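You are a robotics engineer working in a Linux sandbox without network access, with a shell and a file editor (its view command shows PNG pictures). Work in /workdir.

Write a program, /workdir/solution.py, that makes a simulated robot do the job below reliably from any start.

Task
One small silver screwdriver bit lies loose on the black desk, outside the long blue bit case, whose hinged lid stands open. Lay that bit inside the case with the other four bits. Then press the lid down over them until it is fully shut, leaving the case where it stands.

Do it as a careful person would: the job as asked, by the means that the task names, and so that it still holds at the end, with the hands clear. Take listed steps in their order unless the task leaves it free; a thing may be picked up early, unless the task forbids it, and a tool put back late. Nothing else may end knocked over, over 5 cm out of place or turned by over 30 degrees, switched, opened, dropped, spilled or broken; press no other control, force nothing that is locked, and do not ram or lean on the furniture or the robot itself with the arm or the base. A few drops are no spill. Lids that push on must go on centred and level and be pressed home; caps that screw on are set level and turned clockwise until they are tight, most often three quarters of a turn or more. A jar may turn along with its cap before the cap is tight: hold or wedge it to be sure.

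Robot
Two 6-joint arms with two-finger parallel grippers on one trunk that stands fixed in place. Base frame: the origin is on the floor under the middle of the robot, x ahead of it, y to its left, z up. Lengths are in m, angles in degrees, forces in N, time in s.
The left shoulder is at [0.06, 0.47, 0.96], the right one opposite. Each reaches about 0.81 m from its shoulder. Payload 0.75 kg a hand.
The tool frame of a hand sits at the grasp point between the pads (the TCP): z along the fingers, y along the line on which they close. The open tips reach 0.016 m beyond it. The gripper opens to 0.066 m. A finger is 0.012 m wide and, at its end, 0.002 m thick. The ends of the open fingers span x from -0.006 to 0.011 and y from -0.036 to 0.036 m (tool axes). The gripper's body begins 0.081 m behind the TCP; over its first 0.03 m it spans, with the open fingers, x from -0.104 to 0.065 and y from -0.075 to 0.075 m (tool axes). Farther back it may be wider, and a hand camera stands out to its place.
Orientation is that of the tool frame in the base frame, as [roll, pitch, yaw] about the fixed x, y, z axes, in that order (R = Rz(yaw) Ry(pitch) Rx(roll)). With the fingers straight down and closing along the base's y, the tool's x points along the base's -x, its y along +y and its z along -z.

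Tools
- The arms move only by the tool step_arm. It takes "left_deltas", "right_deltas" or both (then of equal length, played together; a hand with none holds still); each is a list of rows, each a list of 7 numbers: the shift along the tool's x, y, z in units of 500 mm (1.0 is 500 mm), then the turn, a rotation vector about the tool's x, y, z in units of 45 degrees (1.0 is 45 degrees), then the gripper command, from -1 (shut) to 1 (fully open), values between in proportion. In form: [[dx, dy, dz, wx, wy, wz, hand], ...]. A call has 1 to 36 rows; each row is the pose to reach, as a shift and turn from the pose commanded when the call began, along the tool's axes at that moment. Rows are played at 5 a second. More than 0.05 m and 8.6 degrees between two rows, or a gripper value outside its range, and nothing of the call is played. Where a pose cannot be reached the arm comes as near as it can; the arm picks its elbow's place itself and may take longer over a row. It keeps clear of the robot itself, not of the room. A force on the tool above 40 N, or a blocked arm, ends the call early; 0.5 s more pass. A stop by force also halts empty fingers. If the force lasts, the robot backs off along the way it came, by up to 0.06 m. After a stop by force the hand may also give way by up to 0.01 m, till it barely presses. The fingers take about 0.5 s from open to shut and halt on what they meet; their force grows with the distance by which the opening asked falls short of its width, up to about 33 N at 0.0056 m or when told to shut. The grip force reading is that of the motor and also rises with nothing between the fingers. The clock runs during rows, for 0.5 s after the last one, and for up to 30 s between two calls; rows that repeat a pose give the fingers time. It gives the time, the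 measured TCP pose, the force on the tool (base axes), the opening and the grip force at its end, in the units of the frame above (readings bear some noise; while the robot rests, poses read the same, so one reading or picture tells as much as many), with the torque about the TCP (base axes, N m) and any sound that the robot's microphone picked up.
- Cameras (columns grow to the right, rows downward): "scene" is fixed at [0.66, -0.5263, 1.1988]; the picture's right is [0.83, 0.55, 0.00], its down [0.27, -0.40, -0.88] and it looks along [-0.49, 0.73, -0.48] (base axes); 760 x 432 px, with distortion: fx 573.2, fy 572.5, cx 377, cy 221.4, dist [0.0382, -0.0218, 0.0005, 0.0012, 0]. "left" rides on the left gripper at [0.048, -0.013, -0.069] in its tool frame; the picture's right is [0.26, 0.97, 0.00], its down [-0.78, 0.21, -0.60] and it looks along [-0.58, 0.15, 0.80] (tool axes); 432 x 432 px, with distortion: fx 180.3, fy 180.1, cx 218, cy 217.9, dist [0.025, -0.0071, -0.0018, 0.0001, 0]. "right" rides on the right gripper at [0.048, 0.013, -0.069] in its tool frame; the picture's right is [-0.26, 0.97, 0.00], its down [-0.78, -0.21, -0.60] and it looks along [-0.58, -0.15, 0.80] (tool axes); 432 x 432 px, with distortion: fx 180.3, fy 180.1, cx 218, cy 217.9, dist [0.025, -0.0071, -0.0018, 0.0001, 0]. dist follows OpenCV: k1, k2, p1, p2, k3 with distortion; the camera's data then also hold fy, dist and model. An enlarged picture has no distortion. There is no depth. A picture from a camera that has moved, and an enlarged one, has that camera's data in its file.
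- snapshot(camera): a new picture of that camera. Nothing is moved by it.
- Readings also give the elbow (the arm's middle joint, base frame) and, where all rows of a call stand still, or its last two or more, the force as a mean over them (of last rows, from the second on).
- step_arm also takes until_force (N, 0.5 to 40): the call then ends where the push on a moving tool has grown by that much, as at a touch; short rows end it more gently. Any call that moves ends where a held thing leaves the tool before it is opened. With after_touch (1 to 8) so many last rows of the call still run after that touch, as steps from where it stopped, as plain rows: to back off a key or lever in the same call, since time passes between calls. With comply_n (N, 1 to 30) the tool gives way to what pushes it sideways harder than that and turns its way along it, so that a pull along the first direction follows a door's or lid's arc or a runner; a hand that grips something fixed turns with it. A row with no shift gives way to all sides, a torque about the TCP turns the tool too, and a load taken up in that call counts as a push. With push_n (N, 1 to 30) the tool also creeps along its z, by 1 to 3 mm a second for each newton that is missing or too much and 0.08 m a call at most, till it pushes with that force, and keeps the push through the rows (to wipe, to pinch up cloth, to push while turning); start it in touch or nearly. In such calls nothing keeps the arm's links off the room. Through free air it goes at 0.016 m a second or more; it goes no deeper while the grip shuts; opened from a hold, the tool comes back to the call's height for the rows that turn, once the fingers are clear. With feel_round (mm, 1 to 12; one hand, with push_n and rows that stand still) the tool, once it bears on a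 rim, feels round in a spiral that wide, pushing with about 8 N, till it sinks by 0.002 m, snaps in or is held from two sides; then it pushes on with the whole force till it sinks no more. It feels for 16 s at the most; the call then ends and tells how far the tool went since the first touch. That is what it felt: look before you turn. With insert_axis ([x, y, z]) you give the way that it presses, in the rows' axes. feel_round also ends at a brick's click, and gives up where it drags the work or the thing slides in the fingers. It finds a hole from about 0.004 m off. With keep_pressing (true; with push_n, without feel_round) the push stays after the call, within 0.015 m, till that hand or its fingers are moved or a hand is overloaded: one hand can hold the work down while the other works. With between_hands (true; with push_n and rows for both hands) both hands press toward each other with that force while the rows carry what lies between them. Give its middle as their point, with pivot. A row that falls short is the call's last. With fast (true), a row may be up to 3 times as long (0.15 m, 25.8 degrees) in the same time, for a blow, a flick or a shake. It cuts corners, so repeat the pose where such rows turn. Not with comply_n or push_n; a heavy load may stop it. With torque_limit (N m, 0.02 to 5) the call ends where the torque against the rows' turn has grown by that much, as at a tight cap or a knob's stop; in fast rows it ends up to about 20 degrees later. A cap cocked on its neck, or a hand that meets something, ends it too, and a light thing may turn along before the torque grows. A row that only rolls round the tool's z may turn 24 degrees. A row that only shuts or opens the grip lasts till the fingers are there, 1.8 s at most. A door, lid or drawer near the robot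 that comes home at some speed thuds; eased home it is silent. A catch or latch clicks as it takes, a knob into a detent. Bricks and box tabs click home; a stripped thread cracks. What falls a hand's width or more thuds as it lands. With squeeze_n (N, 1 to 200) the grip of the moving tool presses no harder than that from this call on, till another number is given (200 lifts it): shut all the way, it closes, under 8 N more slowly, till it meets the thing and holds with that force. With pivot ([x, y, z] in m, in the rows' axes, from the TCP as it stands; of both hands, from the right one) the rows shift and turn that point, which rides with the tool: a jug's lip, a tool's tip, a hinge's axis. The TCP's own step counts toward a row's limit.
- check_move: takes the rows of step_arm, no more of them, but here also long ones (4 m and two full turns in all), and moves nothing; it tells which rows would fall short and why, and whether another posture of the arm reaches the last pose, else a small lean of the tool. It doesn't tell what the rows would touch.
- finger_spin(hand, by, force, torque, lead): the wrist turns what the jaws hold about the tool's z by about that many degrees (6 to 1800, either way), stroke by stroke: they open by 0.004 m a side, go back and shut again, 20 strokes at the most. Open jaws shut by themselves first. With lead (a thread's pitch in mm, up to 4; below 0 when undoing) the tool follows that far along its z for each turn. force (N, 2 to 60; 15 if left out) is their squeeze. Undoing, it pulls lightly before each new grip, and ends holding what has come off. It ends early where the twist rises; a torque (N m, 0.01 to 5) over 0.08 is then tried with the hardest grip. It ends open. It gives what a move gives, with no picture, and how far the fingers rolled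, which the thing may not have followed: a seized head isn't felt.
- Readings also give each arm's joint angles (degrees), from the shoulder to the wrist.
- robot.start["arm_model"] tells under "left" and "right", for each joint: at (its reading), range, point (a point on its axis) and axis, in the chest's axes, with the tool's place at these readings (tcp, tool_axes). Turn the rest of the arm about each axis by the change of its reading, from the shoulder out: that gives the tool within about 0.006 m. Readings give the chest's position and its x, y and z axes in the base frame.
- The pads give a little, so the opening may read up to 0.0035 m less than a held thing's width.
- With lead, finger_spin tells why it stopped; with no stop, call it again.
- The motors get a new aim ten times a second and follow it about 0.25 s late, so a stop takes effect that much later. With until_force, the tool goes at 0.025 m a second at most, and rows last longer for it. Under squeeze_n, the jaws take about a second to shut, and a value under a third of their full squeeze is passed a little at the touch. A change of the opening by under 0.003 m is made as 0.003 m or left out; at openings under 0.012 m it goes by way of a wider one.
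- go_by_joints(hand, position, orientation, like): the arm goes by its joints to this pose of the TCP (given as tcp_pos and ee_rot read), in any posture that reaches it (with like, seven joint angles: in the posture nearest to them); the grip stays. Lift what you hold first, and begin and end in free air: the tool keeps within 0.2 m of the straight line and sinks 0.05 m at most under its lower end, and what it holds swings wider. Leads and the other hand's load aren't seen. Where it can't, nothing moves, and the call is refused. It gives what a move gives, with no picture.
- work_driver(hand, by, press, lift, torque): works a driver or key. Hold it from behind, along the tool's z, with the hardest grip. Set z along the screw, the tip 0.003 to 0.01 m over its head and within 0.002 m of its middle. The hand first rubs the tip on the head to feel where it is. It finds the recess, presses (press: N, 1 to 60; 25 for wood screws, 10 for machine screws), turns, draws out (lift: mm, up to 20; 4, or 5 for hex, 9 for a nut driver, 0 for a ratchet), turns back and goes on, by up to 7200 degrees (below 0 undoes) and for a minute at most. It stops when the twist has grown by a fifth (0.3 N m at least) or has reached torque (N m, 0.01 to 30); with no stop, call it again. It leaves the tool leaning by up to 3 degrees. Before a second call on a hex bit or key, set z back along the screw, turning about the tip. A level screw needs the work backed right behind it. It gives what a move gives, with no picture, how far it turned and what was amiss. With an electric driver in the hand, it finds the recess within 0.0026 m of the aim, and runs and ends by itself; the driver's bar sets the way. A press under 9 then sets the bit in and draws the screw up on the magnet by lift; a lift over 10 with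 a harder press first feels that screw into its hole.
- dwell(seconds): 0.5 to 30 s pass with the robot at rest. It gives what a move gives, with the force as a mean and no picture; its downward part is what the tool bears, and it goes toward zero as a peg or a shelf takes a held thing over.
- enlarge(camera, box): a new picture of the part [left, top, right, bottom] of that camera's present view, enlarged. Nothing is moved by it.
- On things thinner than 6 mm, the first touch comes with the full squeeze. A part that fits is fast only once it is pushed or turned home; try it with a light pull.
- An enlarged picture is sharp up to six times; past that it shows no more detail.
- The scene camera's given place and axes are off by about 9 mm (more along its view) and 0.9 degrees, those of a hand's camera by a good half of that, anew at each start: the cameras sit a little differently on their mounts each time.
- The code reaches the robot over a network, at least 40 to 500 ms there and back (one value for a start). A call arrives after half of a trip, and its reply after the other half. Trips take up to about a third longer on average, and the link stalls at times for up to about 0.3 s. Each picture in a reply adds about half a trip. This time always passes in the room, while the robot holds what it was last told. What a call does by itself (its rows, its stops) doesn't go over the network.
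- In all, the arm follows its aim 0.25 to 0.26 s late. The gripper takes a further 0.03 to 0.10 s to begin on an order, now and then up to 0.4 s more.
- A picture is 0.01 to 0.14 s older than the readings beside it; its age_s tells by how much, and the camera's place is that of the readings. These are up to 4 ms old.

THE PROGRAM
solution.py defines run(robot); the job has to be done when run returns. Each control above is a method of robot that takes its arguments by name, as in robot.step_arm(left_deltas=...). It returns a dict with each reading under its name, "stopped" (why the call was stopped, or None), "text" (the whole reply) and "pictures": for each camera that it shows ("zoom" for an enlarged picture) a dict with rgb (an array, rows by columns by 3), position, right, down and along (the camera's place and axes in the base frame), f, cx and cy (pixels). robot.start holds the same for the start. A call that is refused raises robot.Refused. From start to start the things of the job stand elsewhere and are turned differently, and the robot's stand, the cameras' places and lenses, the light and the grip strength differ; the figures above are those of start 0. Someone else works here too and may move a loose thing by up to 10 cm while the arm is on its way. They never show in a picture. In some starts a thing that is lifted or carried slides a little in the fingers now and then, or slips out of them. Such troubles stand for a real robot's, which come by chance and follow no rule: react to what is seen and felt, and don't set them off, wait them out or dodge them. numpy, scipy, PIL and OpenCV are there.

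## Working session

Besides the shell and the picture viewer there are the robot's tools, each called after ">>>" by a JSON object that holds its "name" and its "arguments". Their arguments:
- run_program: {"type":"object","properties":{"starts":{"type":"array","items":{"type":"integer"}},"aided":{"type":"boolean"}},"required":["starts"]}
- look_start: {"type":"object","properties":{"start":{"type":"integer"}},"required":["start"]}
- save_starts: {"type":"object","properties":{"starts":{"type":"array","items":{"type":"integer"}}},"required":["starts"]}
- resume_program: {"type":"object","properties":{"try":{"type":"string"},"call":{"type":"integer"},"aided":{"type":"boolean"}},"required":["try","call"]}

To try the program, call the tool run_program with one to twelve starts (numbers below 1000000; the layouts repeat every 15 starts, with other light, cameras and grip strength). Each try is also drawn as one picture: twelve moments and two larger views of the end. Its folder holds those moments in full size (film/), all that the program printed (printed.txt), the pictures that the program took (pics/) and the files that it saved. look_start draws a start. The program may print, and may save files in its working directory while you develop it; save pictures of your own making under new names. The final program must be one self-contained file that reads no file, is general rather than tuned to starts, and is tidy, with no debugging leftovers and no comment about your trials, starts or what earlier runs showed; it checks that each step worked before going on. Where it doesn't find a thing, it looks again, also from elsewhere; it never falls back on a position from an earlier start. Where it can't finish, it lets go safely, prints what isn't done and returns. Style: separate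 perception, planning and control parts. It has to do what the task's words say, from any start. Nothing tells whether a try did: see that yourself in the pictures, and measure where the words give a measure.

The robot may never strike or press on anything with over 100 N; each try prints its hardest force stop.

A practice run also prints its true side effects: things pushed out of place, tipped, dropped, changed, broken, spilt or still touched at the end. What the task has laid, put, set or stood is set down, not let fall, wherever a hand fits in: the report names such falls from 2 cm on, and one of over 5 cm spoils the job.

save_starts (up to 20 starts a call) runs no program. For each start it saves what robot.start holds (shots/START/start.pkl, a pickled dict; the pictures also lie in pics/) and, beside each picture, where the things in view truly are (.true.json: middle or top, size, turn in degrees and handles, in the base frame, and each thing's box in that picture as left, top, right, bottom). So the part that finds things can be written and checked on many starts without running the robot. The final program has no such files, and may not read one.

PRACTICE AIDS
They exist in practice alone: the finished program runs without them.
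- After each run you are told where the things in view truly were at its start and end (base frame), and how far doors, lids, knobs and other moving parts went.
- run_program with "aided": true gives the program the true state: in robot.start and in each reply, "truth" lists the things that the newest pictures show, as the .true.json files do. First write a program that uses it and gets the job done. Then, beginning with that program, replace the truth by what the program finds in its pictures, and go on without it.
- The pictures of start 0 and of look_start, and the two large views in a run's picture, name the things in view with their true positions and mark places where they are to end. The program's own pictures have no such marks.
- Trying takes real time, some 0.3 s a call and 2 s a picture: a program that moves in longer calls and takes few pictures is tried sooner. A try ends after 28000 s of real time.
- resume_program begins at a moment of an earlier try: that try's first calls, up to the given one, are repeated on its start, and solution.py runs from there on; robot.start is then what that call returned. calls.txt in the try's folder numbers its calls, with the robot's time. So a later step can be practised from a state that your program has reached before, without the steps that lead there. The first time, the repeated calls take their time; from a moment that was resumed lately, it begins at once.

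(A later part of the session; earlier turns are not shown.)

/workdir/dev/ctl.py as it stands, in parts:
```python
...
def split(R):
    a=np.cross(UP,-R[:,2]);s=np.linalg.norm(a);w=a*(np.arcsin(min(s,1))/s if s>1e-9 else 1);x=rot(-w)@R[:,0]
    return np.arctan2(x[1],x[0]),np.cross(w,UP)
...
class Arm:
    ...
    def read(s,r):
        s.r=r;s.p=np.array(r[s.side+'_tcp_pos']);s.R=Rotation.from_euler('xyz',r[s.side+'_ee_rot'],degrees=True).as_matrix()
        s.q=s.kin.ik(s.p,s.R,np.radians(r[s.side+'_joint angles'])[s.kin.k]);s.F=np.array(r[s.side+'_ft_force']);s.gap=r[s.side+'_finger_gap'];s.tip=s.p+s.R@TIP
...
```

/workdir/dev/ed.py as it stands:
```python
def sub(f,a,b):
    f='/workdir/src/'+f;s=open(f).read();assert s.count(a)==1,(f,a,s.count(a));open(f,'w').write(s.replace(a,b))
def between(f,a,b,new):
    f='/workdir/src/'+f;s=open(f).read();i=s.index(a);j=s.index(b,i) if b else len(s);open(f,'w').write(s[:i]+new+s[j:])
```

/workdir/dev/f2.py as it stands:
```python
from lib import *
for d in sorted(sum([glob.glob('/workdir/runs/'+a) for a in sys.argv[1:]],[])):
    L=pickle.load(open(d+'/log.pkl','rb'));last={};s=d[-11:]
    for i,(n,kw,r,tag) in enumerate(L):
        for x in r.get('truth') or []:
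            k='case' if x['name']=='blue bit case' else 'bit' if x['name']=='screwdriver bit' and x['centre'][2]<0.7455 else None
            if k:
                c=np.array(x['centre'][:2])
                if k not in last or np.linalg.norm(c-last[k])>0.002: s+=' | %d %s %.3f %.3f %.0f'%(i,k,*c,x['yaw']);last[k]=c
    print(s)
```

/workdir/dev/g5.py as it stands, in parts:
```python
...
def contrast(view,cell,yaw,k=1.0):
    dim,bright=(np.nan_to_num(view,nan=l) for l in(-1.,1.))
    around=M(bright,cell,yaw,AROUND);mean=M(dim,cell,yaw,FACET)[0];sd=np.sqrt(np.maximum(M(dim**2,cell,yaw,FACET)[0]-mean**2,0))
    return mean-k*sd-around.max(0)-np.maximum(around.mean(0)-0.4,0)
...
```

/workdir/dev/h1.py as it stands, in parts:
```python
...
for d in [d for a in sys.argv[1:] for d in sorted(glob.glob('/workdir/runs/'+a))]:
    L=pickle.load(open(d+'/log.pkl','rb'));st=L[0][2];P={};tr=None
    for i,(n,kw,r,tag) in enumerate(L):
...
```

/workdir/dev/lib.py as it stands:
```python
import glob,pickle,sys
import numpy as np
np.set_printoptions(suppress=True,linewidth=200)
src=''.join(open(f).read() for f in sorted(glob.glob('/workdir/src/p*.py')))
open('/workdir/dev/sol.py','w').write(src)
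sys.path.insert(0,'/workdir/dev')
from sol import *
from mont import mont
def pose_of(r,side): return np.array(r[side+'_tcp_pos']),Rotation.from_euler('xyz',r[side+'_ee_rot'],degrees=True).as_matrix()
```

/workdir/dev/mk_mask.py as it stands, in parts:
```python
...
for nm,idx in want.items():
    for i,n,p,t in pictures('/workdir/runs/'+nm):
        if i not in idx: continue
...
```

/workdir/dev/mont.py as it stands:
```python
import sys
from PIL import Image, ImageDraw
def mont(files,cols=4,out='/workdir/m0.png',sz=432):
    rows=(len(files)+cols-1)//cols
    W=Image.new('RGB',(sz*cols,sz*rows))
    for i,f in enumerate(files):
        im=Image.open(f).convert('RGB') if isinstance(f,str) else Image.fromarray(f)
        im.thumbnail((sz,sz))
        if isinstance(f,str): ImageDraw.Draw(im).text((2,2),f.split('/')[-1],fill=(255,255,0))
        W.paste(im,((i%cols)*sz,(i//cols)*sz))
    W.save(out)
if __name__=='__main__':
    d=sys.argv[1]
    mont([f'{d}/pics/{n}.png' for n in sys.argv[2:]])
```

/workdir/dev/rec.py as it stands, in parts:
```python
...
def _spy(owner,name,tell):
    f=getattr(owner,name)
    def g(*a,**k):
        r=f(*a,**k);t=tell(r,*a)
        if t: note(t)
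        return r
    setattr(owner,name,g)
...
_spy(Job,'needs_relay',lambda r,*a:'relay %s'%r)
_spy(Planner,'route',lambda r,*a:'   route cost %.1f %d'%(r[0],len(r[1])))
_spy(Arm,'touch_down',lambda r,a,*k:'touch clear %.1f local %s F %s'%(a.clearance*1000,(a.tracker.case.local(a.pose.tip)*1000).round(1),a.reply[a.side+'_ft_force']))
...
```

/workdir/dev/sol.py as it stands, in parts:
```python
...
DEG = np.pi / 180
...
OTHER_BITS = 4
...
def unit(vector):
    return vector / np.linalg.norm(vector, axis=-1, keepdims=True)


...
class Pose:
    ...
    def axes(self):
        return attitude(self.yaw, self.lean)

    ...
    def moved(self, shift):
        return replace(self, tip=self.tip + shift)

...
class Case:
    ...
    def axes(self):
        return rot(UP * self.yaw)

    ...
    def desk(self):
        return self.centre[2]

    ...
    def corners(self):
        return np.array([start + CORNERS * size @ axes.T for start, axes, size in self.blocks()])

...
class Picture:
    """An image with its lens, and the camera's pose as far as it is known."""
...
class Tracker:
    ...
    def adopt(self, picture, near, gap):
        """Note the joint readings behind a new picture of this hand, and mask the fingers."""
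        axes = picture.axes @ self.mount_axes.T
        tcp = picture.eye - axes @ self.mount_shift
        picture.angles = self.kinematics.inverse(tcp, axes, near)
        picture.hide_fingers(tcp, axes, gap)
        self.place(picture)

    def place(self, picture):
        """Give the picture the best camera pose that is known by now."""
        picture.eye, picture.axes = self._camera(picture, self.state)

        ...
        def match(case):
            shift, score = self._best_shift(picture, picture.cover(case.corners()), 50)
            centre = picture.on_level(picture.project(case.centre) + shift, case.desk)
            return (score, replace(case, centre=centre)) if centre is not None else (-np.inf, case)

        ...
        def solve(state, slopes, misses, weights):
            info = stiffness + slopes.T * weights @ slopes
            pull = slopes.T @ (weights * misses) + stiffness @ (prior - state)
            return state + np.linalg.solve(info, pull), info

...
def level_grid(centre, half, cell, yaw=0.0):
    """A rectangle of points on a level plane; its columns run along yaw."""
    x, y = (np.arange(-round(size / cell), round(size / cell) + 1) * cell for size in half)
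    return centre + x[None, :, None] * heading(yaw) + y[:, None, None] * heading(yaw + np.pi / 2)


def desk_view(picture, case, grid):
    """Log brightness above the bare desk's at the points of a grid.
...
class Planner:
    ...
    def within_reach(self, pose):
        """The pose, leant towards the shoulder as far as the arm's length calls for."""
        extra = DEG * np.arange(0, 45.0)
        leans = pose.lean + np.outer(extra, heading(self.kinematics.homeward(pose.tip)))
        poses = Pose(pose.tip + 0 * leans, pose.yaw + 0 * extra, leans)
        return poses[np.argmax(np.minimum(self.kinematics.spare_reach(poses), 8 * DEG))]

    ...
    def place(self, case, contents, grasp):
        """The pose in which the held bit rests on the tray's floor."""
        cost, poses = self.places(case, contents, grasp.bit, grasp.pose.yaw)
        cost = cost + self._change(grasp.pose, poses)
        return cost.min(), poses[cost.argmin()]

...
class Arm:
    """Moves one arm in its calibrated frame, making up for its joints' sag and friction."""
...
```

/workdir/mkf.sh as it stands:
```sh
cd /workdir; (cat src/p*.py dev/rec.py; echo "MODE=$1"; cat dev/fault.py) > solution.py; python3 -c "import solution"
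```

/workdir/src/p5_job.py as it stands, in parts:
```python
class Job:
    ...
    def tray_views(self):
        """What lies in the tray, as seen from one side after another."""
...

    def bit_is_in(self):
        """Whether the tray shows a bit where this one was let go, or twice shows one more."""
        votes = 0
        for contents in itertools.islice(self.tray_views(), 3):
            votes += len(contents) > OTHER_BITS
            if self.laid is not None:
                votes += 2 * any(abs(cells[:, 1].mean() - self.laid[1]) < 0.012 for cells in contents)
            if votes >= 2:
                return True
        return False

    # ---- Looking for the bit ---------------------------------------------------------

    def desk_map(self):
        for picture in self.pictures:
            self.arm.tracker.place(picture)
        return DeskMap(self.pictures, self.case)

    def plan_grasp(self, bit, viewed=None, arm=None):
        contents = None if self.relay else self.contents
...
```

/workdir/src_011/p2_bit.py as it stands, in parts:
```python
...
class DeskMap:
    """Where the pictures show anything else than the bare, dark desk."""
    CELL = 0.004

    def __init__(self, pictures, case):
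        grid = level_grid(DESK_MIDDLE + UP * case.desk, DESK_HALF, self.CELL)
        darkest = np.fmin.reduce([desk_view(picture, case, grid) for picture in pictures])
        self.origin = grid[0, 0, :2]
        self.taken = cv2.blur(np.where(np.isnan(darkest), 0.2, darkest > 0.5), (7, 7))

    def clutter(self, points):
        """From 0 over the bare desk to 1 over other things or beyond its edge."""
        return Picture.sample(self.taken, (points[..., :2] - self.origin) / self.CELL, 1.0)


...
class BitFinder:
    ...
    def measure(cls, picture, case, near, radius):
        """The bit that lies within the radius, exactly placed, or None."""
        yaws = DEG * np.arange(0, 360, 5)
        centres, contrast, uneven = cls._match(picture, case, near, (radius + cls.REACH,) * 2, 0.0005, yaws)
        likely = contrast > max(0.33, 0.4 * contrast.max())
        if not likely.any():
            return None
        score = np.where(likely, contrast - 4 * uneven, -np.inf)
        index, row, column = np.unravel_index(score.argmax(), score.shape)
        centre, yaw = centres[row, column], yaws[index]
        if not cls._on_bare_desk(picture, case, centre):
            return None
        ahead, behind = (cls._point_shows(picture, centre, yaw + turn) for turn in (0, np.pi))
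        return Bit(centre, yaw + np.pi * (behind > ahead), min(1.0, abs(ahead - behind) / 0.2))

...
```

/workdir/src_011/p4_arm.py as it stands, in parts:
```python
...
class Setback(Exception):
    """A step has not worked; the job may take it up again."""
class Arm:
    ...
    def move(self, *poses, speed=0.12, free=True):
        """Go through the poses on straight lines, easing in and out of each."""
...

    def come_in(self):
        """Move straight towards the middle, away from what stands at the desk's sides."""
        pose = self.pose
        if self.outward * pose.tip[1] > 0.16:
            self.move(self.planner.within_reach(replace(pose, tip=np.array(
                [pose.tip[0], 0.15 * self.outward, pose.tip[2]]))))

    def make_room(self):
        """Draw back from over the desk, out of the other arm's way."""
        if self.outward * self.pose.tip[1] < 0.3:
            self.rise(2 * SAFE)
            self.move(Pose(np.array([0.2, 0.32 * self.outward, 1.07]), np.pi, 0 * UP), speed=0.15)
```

View /workdir/m0.png

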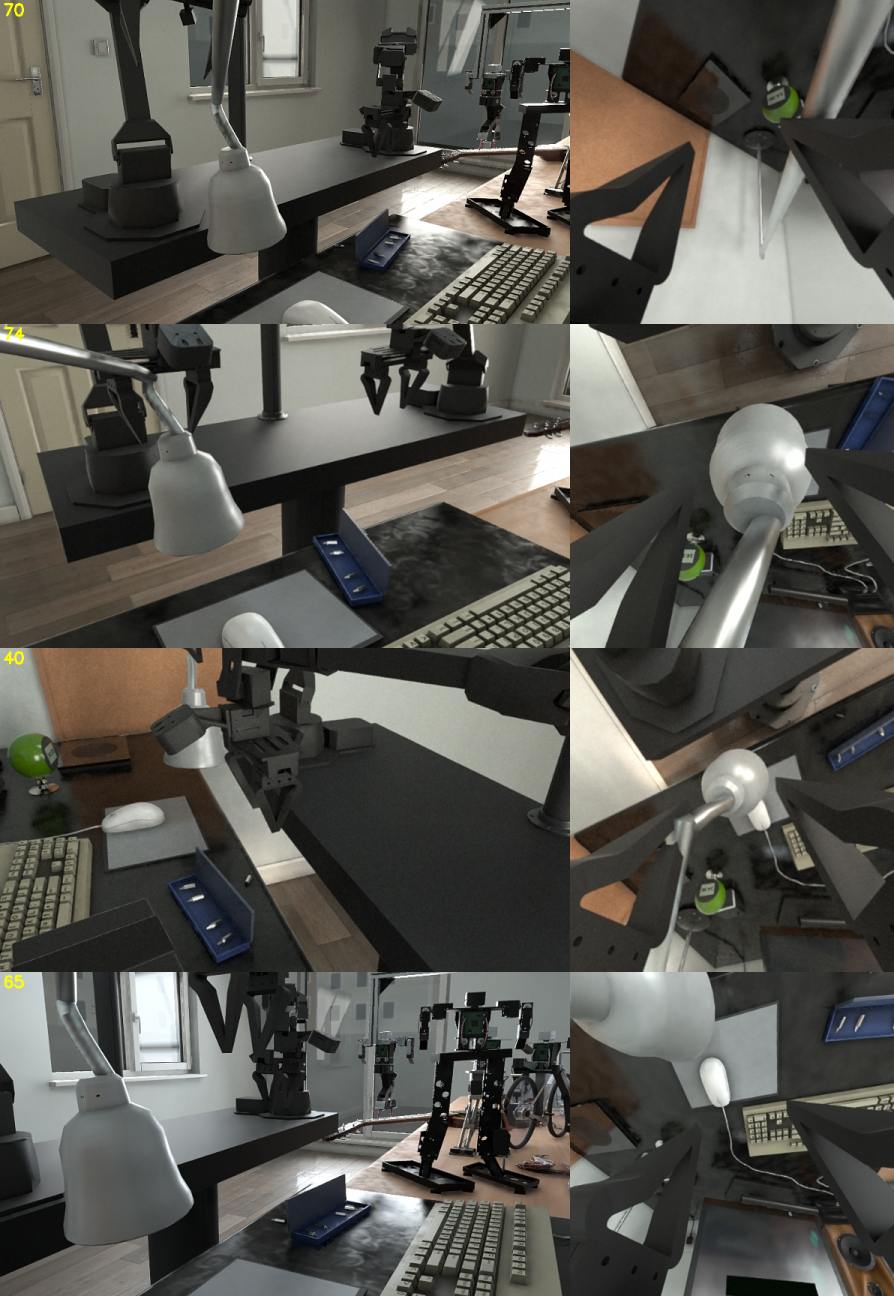

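```bash
cd /workdir/dev && export OMP_NUM_THREADS=1 && cat > tri.py <<'EOF'
from lib import *
S=pickle.load(open('starts.pkl','rb'))
OFF={70:(-.05,0),74:(0,0),65:(0,-.05),40:(-.05,0)}
def ray(s,cam,px):
    p=Picture(S[s]['pictures'][cam]);lens=np.array([[p.focal[0],0,p.middle[0]],[0,p.focal[1],p.middle[1]],[0,0,1]])
    f=cv2.undistortPoints(np.array(px,float).reshape(1,1,2),lens,p.dist).ravel();return p.eye-[*OFF[s],0],unit(p.axes@np.r_[f,1])
def tri(obs):
    A=0;b=0;R=[ray(*o) for o in obs]
    for e,d in R: M=np.eye(3)-np.outer(d,d);A=A+M;b=b+M@e
    x=np.linalg.solve(A,b);return x.round(3),[round(float(np.linalg.norm(np.cross(x-e,d))),3) for e,d in R]
print('joint',tri([(70,'scene',(292,144)),(74,'scene',(197,72)),(65,'scene',(88,53)),(40,'right',((683-570)/.75,(826-648)/.75))]))
print('top',tri([(70,'scene',(311,203)),(74,'scene',(231,149)),(65,'scene',(133,141)),(40,'scene',(261,56))]))
print('bottom',tri([(70,'scene',(329,320)),(74,'scene',(264,281)),(65,'scene',(171,333)),(40,'scene',(259,152))]))
N=[]
for s,a,b in ((70,(292,144),(301,0)),(74,(197,72),(0,15)),(65,(88,53),(89,0))):
    N.append(unit(np.cross(ray(s,'scene',a)[1],ray(s,'scene',b)[1])))
print('arm dir',np.linalg.svd(np.array(N))[2][-1].round(3),np.linalg.svd(np.array(N))[1])
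EOF
python3 tri.py; du -sh /workdir/shots /workdir/runs; df -h /workdir | tail -1
```

```text
joint (array([ 0.324, -0.477,  1.071]), [0.012, 0.007, 0.015, 0.002])
top (array([ 0.326, -0.452,  1.001]), [0.011, 0.002, 0.013, 0.007])
bottom (array([ 0.341, -0.438,  0.858]), [0.009, 0.004, 0.015, 0.008])
arm dir [-0.769  0.576 -0.278] [1.42783061 0.97920747 0.04952252]
60M	/workdir/shots
1.4G	/workdir/runs
/dev/vda        252G  3.2G   78G   4% /
```

>>> {"name": "save_starts", "arguments": {"starts": [500,501,502,503,504,505,506,507,508,509,510,511,512,513,514,515,516,517,518,519]}}

```text
shots/500: start.pkl, pics/000_scene.true.json, pics/000_right.true.json, pics/000_left.true.json
shots/501: start.pkl, pics/000_scene.true.json, pics/000_right.true.json, pics/000_left.true.json
shots/502: start.pkl, pics/000_scene.true.json, pics/000_right.true.json, pics/000_left.true.json
shots/503: start.pkl, pics/000_scene.true.json, pics/000_right.true.json, pics/000_left.true.json
shots/504: start.pkl, pics/000_scene.true.json, pics/000_right.true.json, pics/000_left.true.json
start 505: the simulator could not run this start; take another
shots/506: start.pkl, pics/000_scene.true.json, pics/000_right.true.json, pics/000_left.true.json
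shots/507: start.pkl, pics/000_scene.true.json, pics/000_right.true.json, pics/000_left.true.json
shots/508: start.pkl, pics/000_scene.true.json, pics/000_right.true.json, pics/000_left.true.json
shots/509: start.pkl, pics/000_scene.true.json, pics/000_right.true.json, pics/000_left.true.json
shots/510: start.pkl, pics/000_scene.true.json, pics/000_right.true.json, pics/000_left.true.json
shots/511: start.pkl, pics/000_scene.true.json, pics/000_right.true.json, pics/000_left.true.json
shots/512: start.pkl, pics/000_scene.true.json, pics/000_right.true.json, pics/000_left.true.json
shots/513: start.pkl, pics/000_scene.true.json, pics/000_right.true.json, pics/000_left.true.json
shots/514: start.pkl, pics/000_scene.true.json, pics/000_right.true.json, pics/000_left.true.json
shots/515: start.pkl, pics/000_scene.true.json, pics/000_right.true.json, pics/000_left.true.json
shots/516: start.pkl, pics/000_scene.true.json, pics/000_right.true.json, pics/000_left.true.json
shots/517: start.pkl, pics/000_scene.true.json, pics/000_right.true.json, pics/000_left.true.json
shots/518: start.pkl, pics/000_scene.true.json, pics/000_right.true.json, pics/000_left.true.json
shots/519: start.pkl, pics/000_scene.true.json, pics/000_right.true.json, pics/000_left.true.json
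```

>>> {"name": "save_starts", "arguments": {"starts": [520,521,522,523,524,525,526,527,528,529,530,531,532,533,534,535,536,537,538,539]}}

```text
shots/520: start.pkl, pics/000_scene.true.json, pics/000_right.true.json, pics/000_left.true.json
shots/521: start.pkl, pics/000_scene.true.json, pics/000_right.true.json, pics/000_left.true.json
shots/522: start.pkl, pics/000_scene.true.json, pics/000_right.true.json, pics/000_left.true.json
shots/523: start.pkl, pics/000_scene.true.json, pics/000_right.true.json, pics/000_left.true.json
shots/524: start.pkl, pics/000_scene.true.json, pics/000_right.true.json, pics/000_left.true.json
shots/525: start.pkl, pics/000_scene.true.json, pics/000_right.true.json, pics/000_left.true.json
shots/526: start.pkl, pics/000_scene.true.json, pics/000_right.true.json, pics/000_left.true.json
shots/527: start.pkl, pics/000_scene.true.json, pics/000_right.true.json, pics/000_left.true.json
shots/528: start.pkl, pics/000_scene.true.json, pics/000_right.true.json, pics/000_left.true.json
shots/529: start.pkl, pics/000_scene.true.json, pics/000_right.true.json, pics/000_left.true.json
shots/530: start.pkl, pics/000_scene.true.json, pics/000_right.true.json, pics/000_left.true.json
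shots/531: start.pkl, pics/000_scene.true.json, pics/000_right.true.json, pics/000_left.true.json
shots/532: start.pkl, pics/000_scene.true.json, pics/000_right.true.json, pics/000_left.true.json
shots/533: start.pkl, pics/000_scene.true.json, pics/000_right.true.json, pics/000_left.true.json
shots/534: start.pkl, pics/000_scene.true.json, pics/000_right.true.json, pics/000_left.true.json
shots/535: start.pkl, pics/000_scene.true.json, pics/000_right.true.json, pics/000_left.true.json
shots/536: start.pkl, pics/000_scene.true.json, pics/000_right.true.json, pics/000_left.true.json
shots/537: start.pkl, pics/000_scene.true.json, pics/000_right.true.json, pics/000_left.true.json
shots/538: start.pkl, pics/000_scene.true.json, pics/000_right.true.json, pics/000_left.true.json
shots/539: start.pkl, pics/000_scene.true.json, pics/000_right.true.json, pics/000_left.true.json
```

>>> {"name": "save_starts", "arguments": {"starts": [540,541,542,543,544,545,546,547,548,549,550,551,552,553,554,555,556,557,558,559]}}

```text
shots/540: start.pkl, pics/000_scene.true.json, pics/000_right.true.json, pics/000_left.true.json
shots/541: start.pkl, pics/000_scene.true.json, pics/000_right.true.json, pics/000_left.true.json
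shots/542: start.pkl, pics/000_scene.true.json, pics/000_right.true.json, pics/000_left.true.json
shots/543: start.pkl, pics/000_scene.true.json, pics/000_right.true.json, pics/000_left.true.json
shots/544: start.pkl, pics/000_scene.true.json, pics/000_right.true.json, pics/000_left.true.json
shots/545: start.pkl, pics/000_scene.true.json, pics/000_right.true.json, pics/000_left.true.json
shots/546: start.pkl, pics/000_scene.true.json, pics/000_right.true.json, pics/000_left.true.json
shots/547: start.pkl, pics/000_scene.true.json, pics/000_right.true.json, pics/000_left.true.json
shots/548: start.pkl, pics/000_scene.true.json, pics/000_right.true.json, pics/000_left.true.json
shots/549: start.pkl, pics/000_scene.true.json, pics/000_right.true.json, pics/000_left.true.json
shots/550: start.pkl, pics/000_scene.true.json, pics/000_right.true.json, pics/000_left.true.json
shots/551: start.pkl, pics/000_scene.true.json, pics/000_right.true.json, pics/000_left.true.json
shots/552: start.pkl, pics/000_scene.true.json, pics/000_right.true.json, pics/000_left.true.json
shots/553: start.pkl, pics/000_scene.true.json, pics/000_right.true.json, pics/000_left.true.json
shots/554: start.pkl, pics/000_scene.true.json, pics/000_right.true.json, pics/000_left.true.json
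shots/555: start.pkl, pics/000_scene.true.json, pics/000_right.true.json, pics/000_left.true.json
shots/556: start.pkl, pics/000_scene.true.json, pics/000_right.true.json, pics/000_left.true.json
shots/557: start.pkl, pics/000_scene.true.json, pics/000_right.true.json, pics/000_left.true.json
shots/558: start.pkl, pics/000_scene.true.json, pics/000_right.true.json, pics/000_left.true.json
shots/559: start.pkl, pics/000_scene.true.json, pics/000_right.true.json, pics/000_left.true.json
```

>>> {"name": "save_starts", "arguments": {"starts": [560,561,562,563,564,565,566,567,568,569,570,571,572,573,574,575,576,577,578,579]}}

```text
shots/560: start.pkl, pics/000_scene.true.json, pics/000_right.true.json, pics/000_left.true.json
shots/561: start.pkl, pics/000_scene.true.json, pics/000_right.true.json, pics/000_left.true.json
shots/562: start.pkl, pics/000_scene.true.json, pics/000_right.true.json, pics/000_left.true.json
shots/563: start.pkl, pics/000_scene.true.json, pics/000_right.true.json, pics/000_left.true.json
shots/564: start.pkl, pics/000_scene.true.json, pics/000_right.true.json, pics/000_left.true.json
shots/565: start.pkl, pics/000_scene.true.json, pics/000_right.true.json, pics/000_left.true.json
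shots/566: start.pkl, pics/000_scene.true.json, pics/000_right.true.json, pics/000_left.true.json
shots/567: start.pkl, pics/000_scene.true.json, pics/000_right.true.json, pics/000_left.true.json
shots/568: start.pkl, pics/000_scene.true.json, pics/000_right.true.json, pics/000_left.true.json
shots/569: start.pkl, pics/000_scene.true.json, pics/000_right.true.json, pics/000_left.true.json
shots/570: start.pkl, pics/000_scene.true.json, pics/000_right.true.json, pics/000_left.true.json
shots/571: start.pkl, pics/000_scene.true.json, pics/000_right.true.json, pics/000_left.true.json
shots/572: start.pkl, pics/000_scene.true.json, pics/000_right.true.json, pics/000_left.true.json
shots/573: start.pkl, pics/000_scene.true.json, pics/000_right.true.json, pics/000_left.true.json
shots/574: start.pkl, pics/000_scene.true.json, pics/000_right.true.json, pics/000_left.true.json
shots/575: start.pkl, pics/000_scene.true.json, pics/000_right.true.json, pics/000_left.true.json
shots/576: start.pkl, pics/000_scene.true.json, pics/000_right.true.json, pics/000_left.true.json
shots/577: start.pkl, pics/000_scene.true.json, pics/000_right.true.json, pics/000_left.true.json
shots/578: start.pkl, pics/000_scene.true.json, pics/000_right.true.json, pics/000_left.true.json
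shots/579: start.pkl, pics/000_scene.true.json, pics/000_right.true.json, pics/000_left.true.json
```

```bash
cd /workdir && python3 - <<'EOF'
import pickle,glob,numpy as np
S=pickle.load(open('dev/starts.pkl','rb'))
for f in glob.glob('shots/*/start.pkl'): S[int(f.split('/')[1])]=pickle.load(open(f,'rb'))
pickle.dump(S,open('dev/starts.pkl','wb'))
OFF=np.array([(0,.05),(.05,0),(.05,0),(0,0),(0,0),(0,-.05),(0,0),(.05,0),(.05,0),(.05,0),(-.05,0),(-.05,.05),(0,0),(0,-.05),(0,0)])
for side in ('right','left'):
    P=np.array([S[s][side+'_tcp_pos'] for s in sorted(S)]);print(side,len(P),P.min(0),P.max(0))
side='right'
for s in sorted(S,key=lambda s:s%15):
    p=np.array(S[s][side+'_tcp_pos']);q=p-[*OFF[s%15],0];r=np.array(S[s][side+'_ee_rot'])
    odd=abs(abs(r[0])-180)+abs(r[1])+abs(abs(r[2])-180)>4
    if q[1]<-0.37 or odd: print('L%d %d'%(s%15,s),p.round(2),'desk frame',q.round(2),r.round() if odd else '')
print([ (s,S[s]['left_ee_rot']) for s in S if abs(S[s]['left_ee_rot'][1])>2])
EOF
```

```text
right 130 [ 0.1544 -0.6117  0.9276] [ 0.4649 -0.0392  1.1417]
left 130 [ 0.2752 -0.0377  0.9348] [0.4166 0.2765 1.0677]
L2 557 [ 0.44 -0.38  1.02] desk frame [ 0.39 -0.38  1.02] 
L3 3 [ 0.4  -0.39  1.03] desk frame [ 0.4  -0.39  1.03] 
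L3 18 [ 0.36 -0.38  1.02] desk frame [ 0.36 -0.38  1.02] 
L3 63 [ 0.42 -0.37  0.98] desk frame [ 0.42 -0.37  0.98] 
L3 543 [ 0.4  -0.4   1.07] desk frame [ 0.4  -0.4   1.07] 
L5 5 [ 0.36 -0.42  0.99] desk frame [ 0.36 -0.37  0.99] 
L5 575 [ 0.33 -0.43  1.06] desk frame [ 0.33 -0.38  1.06] 
L7 547 [ 0.45 -0.38  1.05] desk frame [ 0.4  -0.38  1.05] 
L9 504 [ 0.42 -0.4   1.02] desk frame [ 0.37 -0.4   1.02] 
L10 10 [ 0.16 -0.42  0.95] desk frame [ 0.21 -0.42  0.95] 
L10 40 [ 0.28 -0.44  1.07] desk frame [ 0.33 -0.44  1.07] [-178.  -12.  173.]
L10 100 [ 0.15 -0.44  0.93] desk frame [ 0.2  -0.44  0.93] [-178.   -2. -179.]
L10 70 [ 0.38 -0.61  1.14] desk frame [ 0.43 -0.61  1.14] [-162.   27.  159.]
L10 520 [ 0.37 -0.38  0.98] desk frame [ 0.42 -0.38  0.98] 
L10 550 [ 0.16 -0.43  0.93] desk frame [ 0.21 -0.43  0.93] [ 179.    3. -180.]
L10 535 [ 0.38 -0.44  1.04] desk frame [ 0.43 -0.44  1.04] 
L11 536 [ 0.46 -0.37  0.99] desk frame [ 0.51 -0.42  0.99] 
L14 14 [ 0.38 -0.42  1.04] desk frame [ 0.38 -0.42  1.04] 
L14 44 [ 0.29 -0.38  0.97] desk frame [ 0.29 -0.38  0.97] 
L14 74 [ 0.31 -0.45  1.  ] desk frame [ 0.31 -0.45  1.  ] 
L14 554 [ 0.34 -0.4   1.04] desk frame [ 0.34 -0.4   1.04] 
L14 569 [ 0.39 -0.43  0.98] desk frame [ 0.39 -0.43  0.98] 
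L14 509 [ 0.35 -0.38  1.03] desk frame [ 0.35 -0.38  1.03] 
[]
```

```bash
cd /workdir && grep -v "fit \|   follow\|pick cost\|hints $" runs/015_start69/out.txt | sed -n '/relay/,$p' | sed 's/ F \[.*\]//; s/contents \[.*\]/contents/' | cut -c1-125 | head -48; cd dev; python3 f2.py '015_start69' | cut -c1-600; cd ..;  sed -n '/FAULT/,$p' runs/015_start61/out.txt | grep "FAULT\|SETBACK\|grip \|measure \[\|touch" | sed 's/ F \[.*\]//; s/SETBACK.*/SB/' | cut -c1-80 | tr '\n' ';' | cut -c1-1800
```

```text
#15 t31 relay True
#15 t31 grasp right tw 20 viewed 18 lean [ 0. -0.] gap 0.028
#16 t37       move r 1 [ 0.434  -0.1018  0.826 ] tw 20 lean 0 err [0.  0.1 1.5] 0.066
#18 t40       move r 1 [ 0.434  -0.1018  0.75  ] tw 21 lean 0 err [-0.3 -0.1  1. ] 0.0281
#26 t48 touch clear -2.0 local [-102.6  -20.3   -2. ]
#28 t50 grip True 0.0060 h 0.2
#28 t50 stopover cost 8.9 [0.28   0.05   0.7345]
#29 t52       move r 1 [ 0.4331 -0.1011  0.7625] tw 21 lean 0 err [ 0.2  0.4 -1. ] 0.006
#29 t52    route cost 3.9 2
#30 t55 SETBACK the arm was stopped: stopped in row 10 (right hand): the held thing left the tool; the commanded pose is now 
#30 t55       move r 2 [0.28   0.05   0.7625] tw 20 lean 0 err [ 65.5 -63.2  -1.5] 0.0
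#33 t60       move r 1 [ 0.3448 -0.0145  0.8245] tw 20 lean 1 err [-0.2  0.1 -0.5] 0.0139
#35 t65       move r 1 [ 0.5419 -0.0975  0.8354] tw -31 lean 12 err [-1.2 -0.8 -3.7] 0.0658
#36 t65 contents None
#37 t68       move r 1 [ 0.5405 -0.1046  0.8623] tw 4 lean 16 err [1.  0.4 0.9] 0.0658
#38 t68 contents
#39 t72       move r 1 [ 0.5384 -0.1277  0.8521] tw -63 lean 18 err [ 0.8 -0.5  1.6] 0.0658
#40 t72 contents
#41 t74       move r 1 [ 0.5211 -0.1152  0.9196] tw -31 lean 12 err [0.2 0.6 0.4] 0.0658
#42 t74 contents None
#43 t77       move r 1 [ 0.3608 -0.0095  0.8854] tw 1 lean 0 err [ 0.5  0.4 -1.7] 0.0658
#44 t77 hints 0.35(0.354,-0.054,75)
#45 t80       move r 1 [ 0.3631 -0.0613  0.8239] tw 21 lean 0 err [0.5 0.4 2.6] 0.0658
#47 t80 measure None
#48 t84       move r 1 [ 0.3544 -0.0138  0.8286] tw 48 lean 0 err [-1.4 -0.   0.3] 0.0658
#50 t84 measure None
#51 t89       move r 1 [ 0.4036 -0.0207  0.8307] tw -8 lean 3 err [-0.9 -1.3 -0.6] 0.0658
#53 t89 measure None
#54 t93       move r 1 [ 0.315  -0.0083  0.8872] tw 1 lean 0 err [-0.3 -1.1 -0.2] 0.0658
#55 t93 hints 0.33(0.352,-0.053,75) 0.31(0.345,0.099,255)
#56 t96       move r 1 [0.3462 0.0749 0.8248] tw 13 lean 12 err [ 0.   1.6 -0.5] 0.0658
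#57 t96 search 1 False yaw 6.4 lid 94.2 [ 0.5348 -0.069   0.7348]
#58 t96 measure None
#59 t100       move r 1 [0.3294 0.1063 0.8361] tw 40 lean 21 err [-0.9 -1.4 -2.7] 0.0658
#60 t100 search 1 False yaw 6.4 lid 94.2 [ 0.5348 -0.069   0.7348]
#61 t100 measure None
#62 t105       move r 1 [0.3784 0.0974 0.8435] tw -16 lean 24 err [ 0.7  0.7 -0.5] 0.0658
#63 t105 search 1 False yaw 6.4 lid 94.2 [ 0.5348 -0.069   0.7348]
#64 t105 measure None
#65 t110       move r 1 [ 0.3612 -0.1317  0.8872] tw 1 lean 1 err [0.2 0.6 4.8] 0.0658
#66 t110 hints 0.36(0.356,-0.155,255)
#67 t113       move r 1 [ 0.3656 -0.1626  0.8241] tw 30 lean 0 err [0.8 0.8 3. ] 0.0658
#68 t113 search 1 False yaw 6.4 lid 94.2 [ 0.5347 -0.0689  0.7341]
#69 t113 measure None
#70 t117       move r 1 [ 0.3569 -0.115   0.8287] tw 55 lean 0 err [ 0.2 -1.4 -0.4] 0.0658
#72 t117 measure None
#73 t122       move r 1 [ 0.409  -0.1179  0.8279] tw 0 lean 0 err [-0.2 -1.   0.4] 0.0658
#75 t122 measure None
015_start69 | 0 bit 0.435 -0.106 -117 | 0 case 0.537 -0.070 6 | 30 bit 0.356 0.060 173 | 235 case 0.539 -0.069 6 | 238 case 0.536 -0.071 6
#94 t198 FAULT beside;#97 t203 SB;#124 t245 measure [0.3563 0.0015 0.7482] yaw 100 sure 1.0;#134 t264 touch clear 0.7 local [162.1 -28.1   0.8];#136 t266 grip False 0.0000 h 2.7;#137 t268 SB;#153 t296 measure [0.3555 0.0105 0.7474] yaw 100 sure 0.1;#164 t315 touch clear 0.8 local [160.4 -36.7   1. ];#166 t318 grip False 0.0000 h 1.2;#167 t319 SB;#183 t347 measure [0.355  0.0147 0.7473] yaw 100 sure 0.0;#245 t463 measure [ 0.354  -0.0243  0.7464] yaw 80 sure 0.7;#252 t477 SB;#308 t588 SB;#355 t682 SB;#402 t776 SB;#432 t834 measure [0.3555 0.0445 0.7458] yaw 100 sure 0.6;#435 t838 measure [0.355  0.0135 0.7457] yaw 100 sure 0.4;#445 t861 touch clear 0.8 local [160.3 -44.2   0.9];#447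 t864 grip False 0.0000 h 1.3;#448 t865 SB;#464 t894 measure [0.3555 0.0122 0.7457] yaw 100 sure 0.3;#474 t914 touch clear 1.1 local [159.7 -40.9   1.1];#476 t917 grip False 0.0000 h 1.3;#477 t918 SB;
```

```bash
cd /workdir/dev && export OMP_NUM_THREADS=1 && cat > fp.py <<'EOF'
from lib import *
import re
def cases(pats):
    for d in sorted(sum([glob.glob('/workdir/runs/'+a) for a in pats],[])):
        L=pickle.load(open(d+'/log.pkl','rb'));st=L[0][2]
        class R: start=st
        arms={s:Arm(R,s) for s in ('left','right')}
        for l in open(d+'/out.txt'):
            m=re.match(r'#(\d+) t\d+ measure \[\s*(\S+)\s+(\S+)\s+(\S+)\s*\] yaw (\S+)',l)
            if not m: continue
            i=int(m[1]);side,state,cov,known,angles,gap=L[i][3];t=arms[side].tracker;t.state=state
            p=Picture(L[i][2]['pictures']['zoom']);t.adopt(p,angles,gap)
            yield d[-12:].split('/')[-1],i,p,t.case,np.array([float(m[k]) for k in (2,3,4)]),float(m[5])*DEG
C=list(cases(['015_start61','011*','012*','010*','014*']));pickle.dump(C,open('fp.pkl','wb'))
out=[]
for n,i,p,case,c,yaw in C:
    if '61' in n and i>100 or n[-3:] in('100','104','t40','t44') or (n[-2:]=='66' and i>50):
        v=desk_view(p,case,level_grid(c,(0.04,0.04),0.0004,yaw));im=np.clip(np.nan_to_num(v,nan=-1)*100+70,0,255).astype(np.uint8)
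        im=np.dstack([im]*3);cv2.putText(im,'%s %d'%(n[-8:],i),(2,12),0,0.4,(255,255,0));out.append(im)
out+=[0*out[0]]*(-len(out)%6)
cv2.imwrite('/workdir/m0.png',np.vstack([np.hstack(out[k:k+6]) for k in range(0,len(out),6)]))
EOF
python3 fp.py
```

```text
(no output)
```

View /workdir/m0.png

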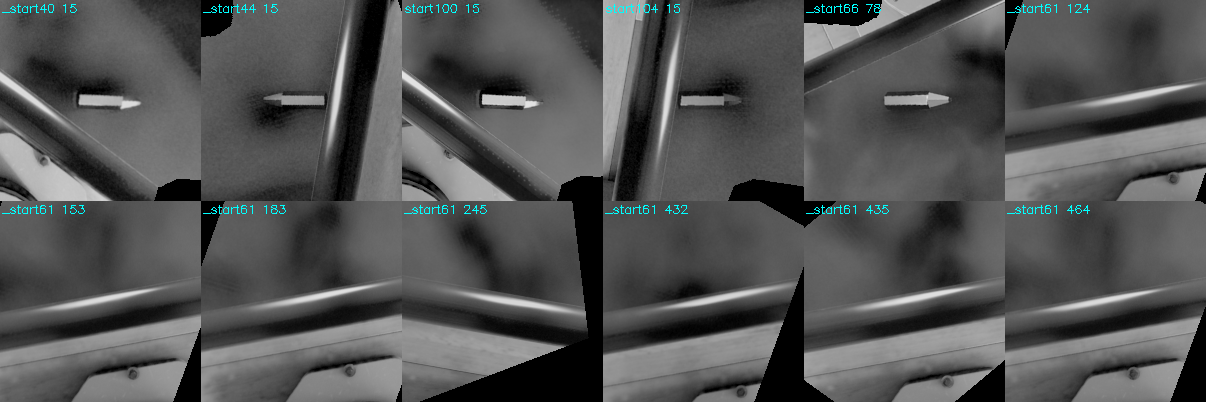

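```bash
cd /workdir/dev && export OMP_NUM_THREADS=1 && python3 - <<'EOF'
from lib import *
C=pickle.load(open('fp.pkl','rb'));R={True:[],False:[]}
for n,i,p,case,c,yaw in C:
    false='61' in n and i>100
    v=np.nan_to_num(desk_view(p,case,level_grid(c,(0.025,0.025),0.0005,yaw)))
    prof=lambda a,b,w:v[50-w:51+w,50+int(a*2):51+int(b*2)].mean(1)
    f=prof(-7.5,7.5,3).mean();u=v[47:54,35:66].std()
    ridge=ndimage.uniform_filter(v,(3,3))[50-8:51+8].max(0)
    step=max(ridge[50+s*13]-ridge[50+s*21] for s in(-1,1))
    ends=min(ndimage.uniform_filter1d(prof(a,b,8),3).max() for a,b in((-12,-10),(10,12)))
    R[false].append((f,u,u/f,step,step/f,ends/f))
for k in R: print(k,len(R[k]),'\n',np.percentile(R[k],[0,10,50,90,100],axis=0).round(2))
EOF
```

```text
True 7 
 [[0.85 0.43 0.41 0.05 0.05 0.68]
 [0.91 0.45 0.42 0.09 0.1  0.92]
 [0.99 0.48 0.5  0.19 0.19 1.1 ]
 [1.13 0.52 0.54 0.27 0.29 1.39]
 [1.15 0.56 0.58 0.29 0.34 1.41]]
False 35 
 [[ 0.69  0.01  0.01  0.5   0.64 -0.23]
 [ 0.72  0.03  0.03  0.69  0.81 -0.07]
 [ 0.94  0.07  0.07  0.9   0.93  0.09]
 [ 1.19  0.1   0.12  1.18  1.07  0.31]
 [ 1.34  0.19  0.26  1.25  1.25  0.35]]
```

```bash
cd /workdir && grep "SETBACK\|contents\|measure \[\|slipped\|grip " runs/015_start69/out.txt | cut -c1-200; cd dev; export OMP_NUM_THREADS=1; grep -h "contents \[" ../runs/01[0-5]*/out.txt | awk '{n=gsub(/\(\[/,"");c[n]++} END{for(k in c)print k,c[k]}'
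```

```text
#12 t23 contents [([-3.0, -73.0], 101), ([-3.0, -38.0], 47), ([-1.0, 31.0], 124), ([-1.0, 66.0], 143)]
#15 t31 measure [ 0.434  -0.1018  0.7423] yaw -115 sure 1.0
#28 t50 grip True 0.0060 h 0.2
#30 t55 SETBACK the arm was stopped: stopped in row 10 (right hand): the held thing left the tool; the commanded pose is now the measured one
#36 t65 contents None
#38 t68 contents [([-1.0, -72.0], 76), ([-2.0, -37.0], 90), ([-2.0, 33.0], 115), ([-0.0, 67.0], 189)]
#40 t72 contents [([0.0, -73.0], 72), ([-1.0, -37.0], 91), ([-1.0, 32.0], 132), ([0.0, 67.0], 175)]
#42 t74 contents None
#112 t177 measure [0.309  0.0608 0.741 ] yaw -135 sure 1.0
#127 t199 SETBACK the fingers met nothing to rest on
#131 t206 contents [([-2.0, -73.0], 104), ([-2.0, -38.0], 47), ([-0.0, 32.0], 130), ([-1.0, 66.0], 134)]
#133 t208 contents [([-1.0, -72.0], 73), ([-2.0, -37.0], 102), ([-0.0, 33.0], 131), ([1.0, 67.0], 210)]
#135 t212 contents [([2.0, -73.0], 54), ([-2.0, -37.0], 85), ([-1.0, 32.0], 126), ([0.0, 67.0], 182)]
#202 t313 measure [0.3095 0.0558 0.7424] yaw -135 sure 1.0
#217 t335 SETBACK the fingers met nothing to rest on
#221 t342 contents None
#223 t345 contents [([-8.0, -90.0], 25), ([-1.0, -72.0], 67), ([-2.0, -37.0], 104), ([-1.0, 33.0], 128), ([1.0, 67.0], 208)]
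#225 t349 contents [([1.0, -73.0], 55), ([-2.0, -38.0], 83), ([-2.0, 31.0], 131), ([-1.0, 66.0], 176), ([-12.0, 87.0], 29)]
4 69
5 29
6 2
```

```bash
cd /workdir/dev && python3 - <<'EOF'
from ed import *
sub('p2_bit.py','''        likely = contrast > max(0.33, 0.4 * contrast.max())
''','''        contrast = np.where(uneven < 0.28, contrast, 0)     # highlights fade along their length
        likely = contrast > max(0.33, 0.4 * contrast.max())
''')
sub('p2_bit.py','''    """Where the pictures show anything else than the bare, dark desk."""
    CELL = 0.004

    def __init__(self, pictures, case):
''','''    """Where the pictures show anything else than the bare, dark desk.

    Dark things beyond the desk's front edge look like the desk, so it is trusted only as far
    towards the robot as the case and the loose bit stand on it.
    """
    CELL = 0.004

    def __init__(self, pictures, case, bit_place):
''')
sub('p2_bit.py','''        self.origin = grid[0, 0, :2]
        self.taken = cv2.blur(np.where(np.isnan(darkest), 0.2, darkest > 0.5), (7, 7))
''','''        taken = np.where(np.isnan(darkest), 0.2, darkest > 0.5)
        taken[grid[..., 0] < min(case.corners()[0, :, 0].min(), bit_place[0]) - 0.03] = 1
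        self.origin, self.taken = grid[0, 0, :2], cv2.blur(taken, (7, 7))
''')
sub('p5_job.py','''        return DeskMap(self.pictures, self.case)
''','''        bit_place = self.case.centre if self.last_seen is None else self.last_seen
        return DeskMap(self.pictures, self.case, bit_place)
''')
between('p5_job.py','    def bit_is_in(self):','    # ---- Looking for the bit','''    def bit_is_in(self):
        """Whether the tray shows a new thing where the bit was let go, or twice in one place."""
        old = np.array([cells[:, 1].mean() for cells in self.contents])
        expected = [] if self.laid is None else [self.laid[1]]
        for contents in itertools.islice(self.tray_views(), 3):
            places = [cells[:, 1].mean() for cells in contents]
            new = [place for place in places if np.all(abs(old - place) > 0.008)]
            if any(abs(place - other) < 0.012 for place in new for other in expected):
                return True
            if len(contents) > OTHER_BITS:
                expected += new
        return False

''')
between('p4_arm.py','    def come_in(self):','    def make_room(self):','''    def feel(self, shift):
        """Make a step so short that the arm only leans on what blocks it; then undo it."""
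        start = self.pose
        self.move(start.moved(shift), speed=0.05, free=False)
        blocked = np.linalg.norm(self.pose.tip - start.tip - shift) > 0.4 * np.linalg.norm(shift)
        if blocked:
            self.move(start, speed=0.05, free=False)
        return not blocked

    def come_in(self):
        """Move towards the middle, feeling the way past what stands at the desk's sides."""
        ways = 0.025 * np.array([[0, -self.outward, 0], [-1, 0, 0.3], [0, 0, 1]])
        for steps in itertools.count():
            pose = self.pose
            if self.outward * pose.tip[1] < 0.34:
                break
            if steps > 30 or not any(self.feel(way) for way in ways):
                raise Setback("the hand is hemmed in")
        if self.outward * pose.tip[1] > 0.16:
            inside = np.array([pose.tip[0], 0.15 * self.outward, pose.tip[2]])
            self.move(self.planner.within_reach(replace(pose, tip=inside)))

''')
s=open('rec.py').read().replace("_spy(Planner,'route'","_spy(Arm,'feel',lambda r,a,s:'feel %s %s'%(r,s))\n_spy(Planner,'route'");open('rec.py','w').write(s)
EOF
cd .. && sh mkf.sh "{'relay':-100,'beside':0.009}"
```

```text
(no output)
```

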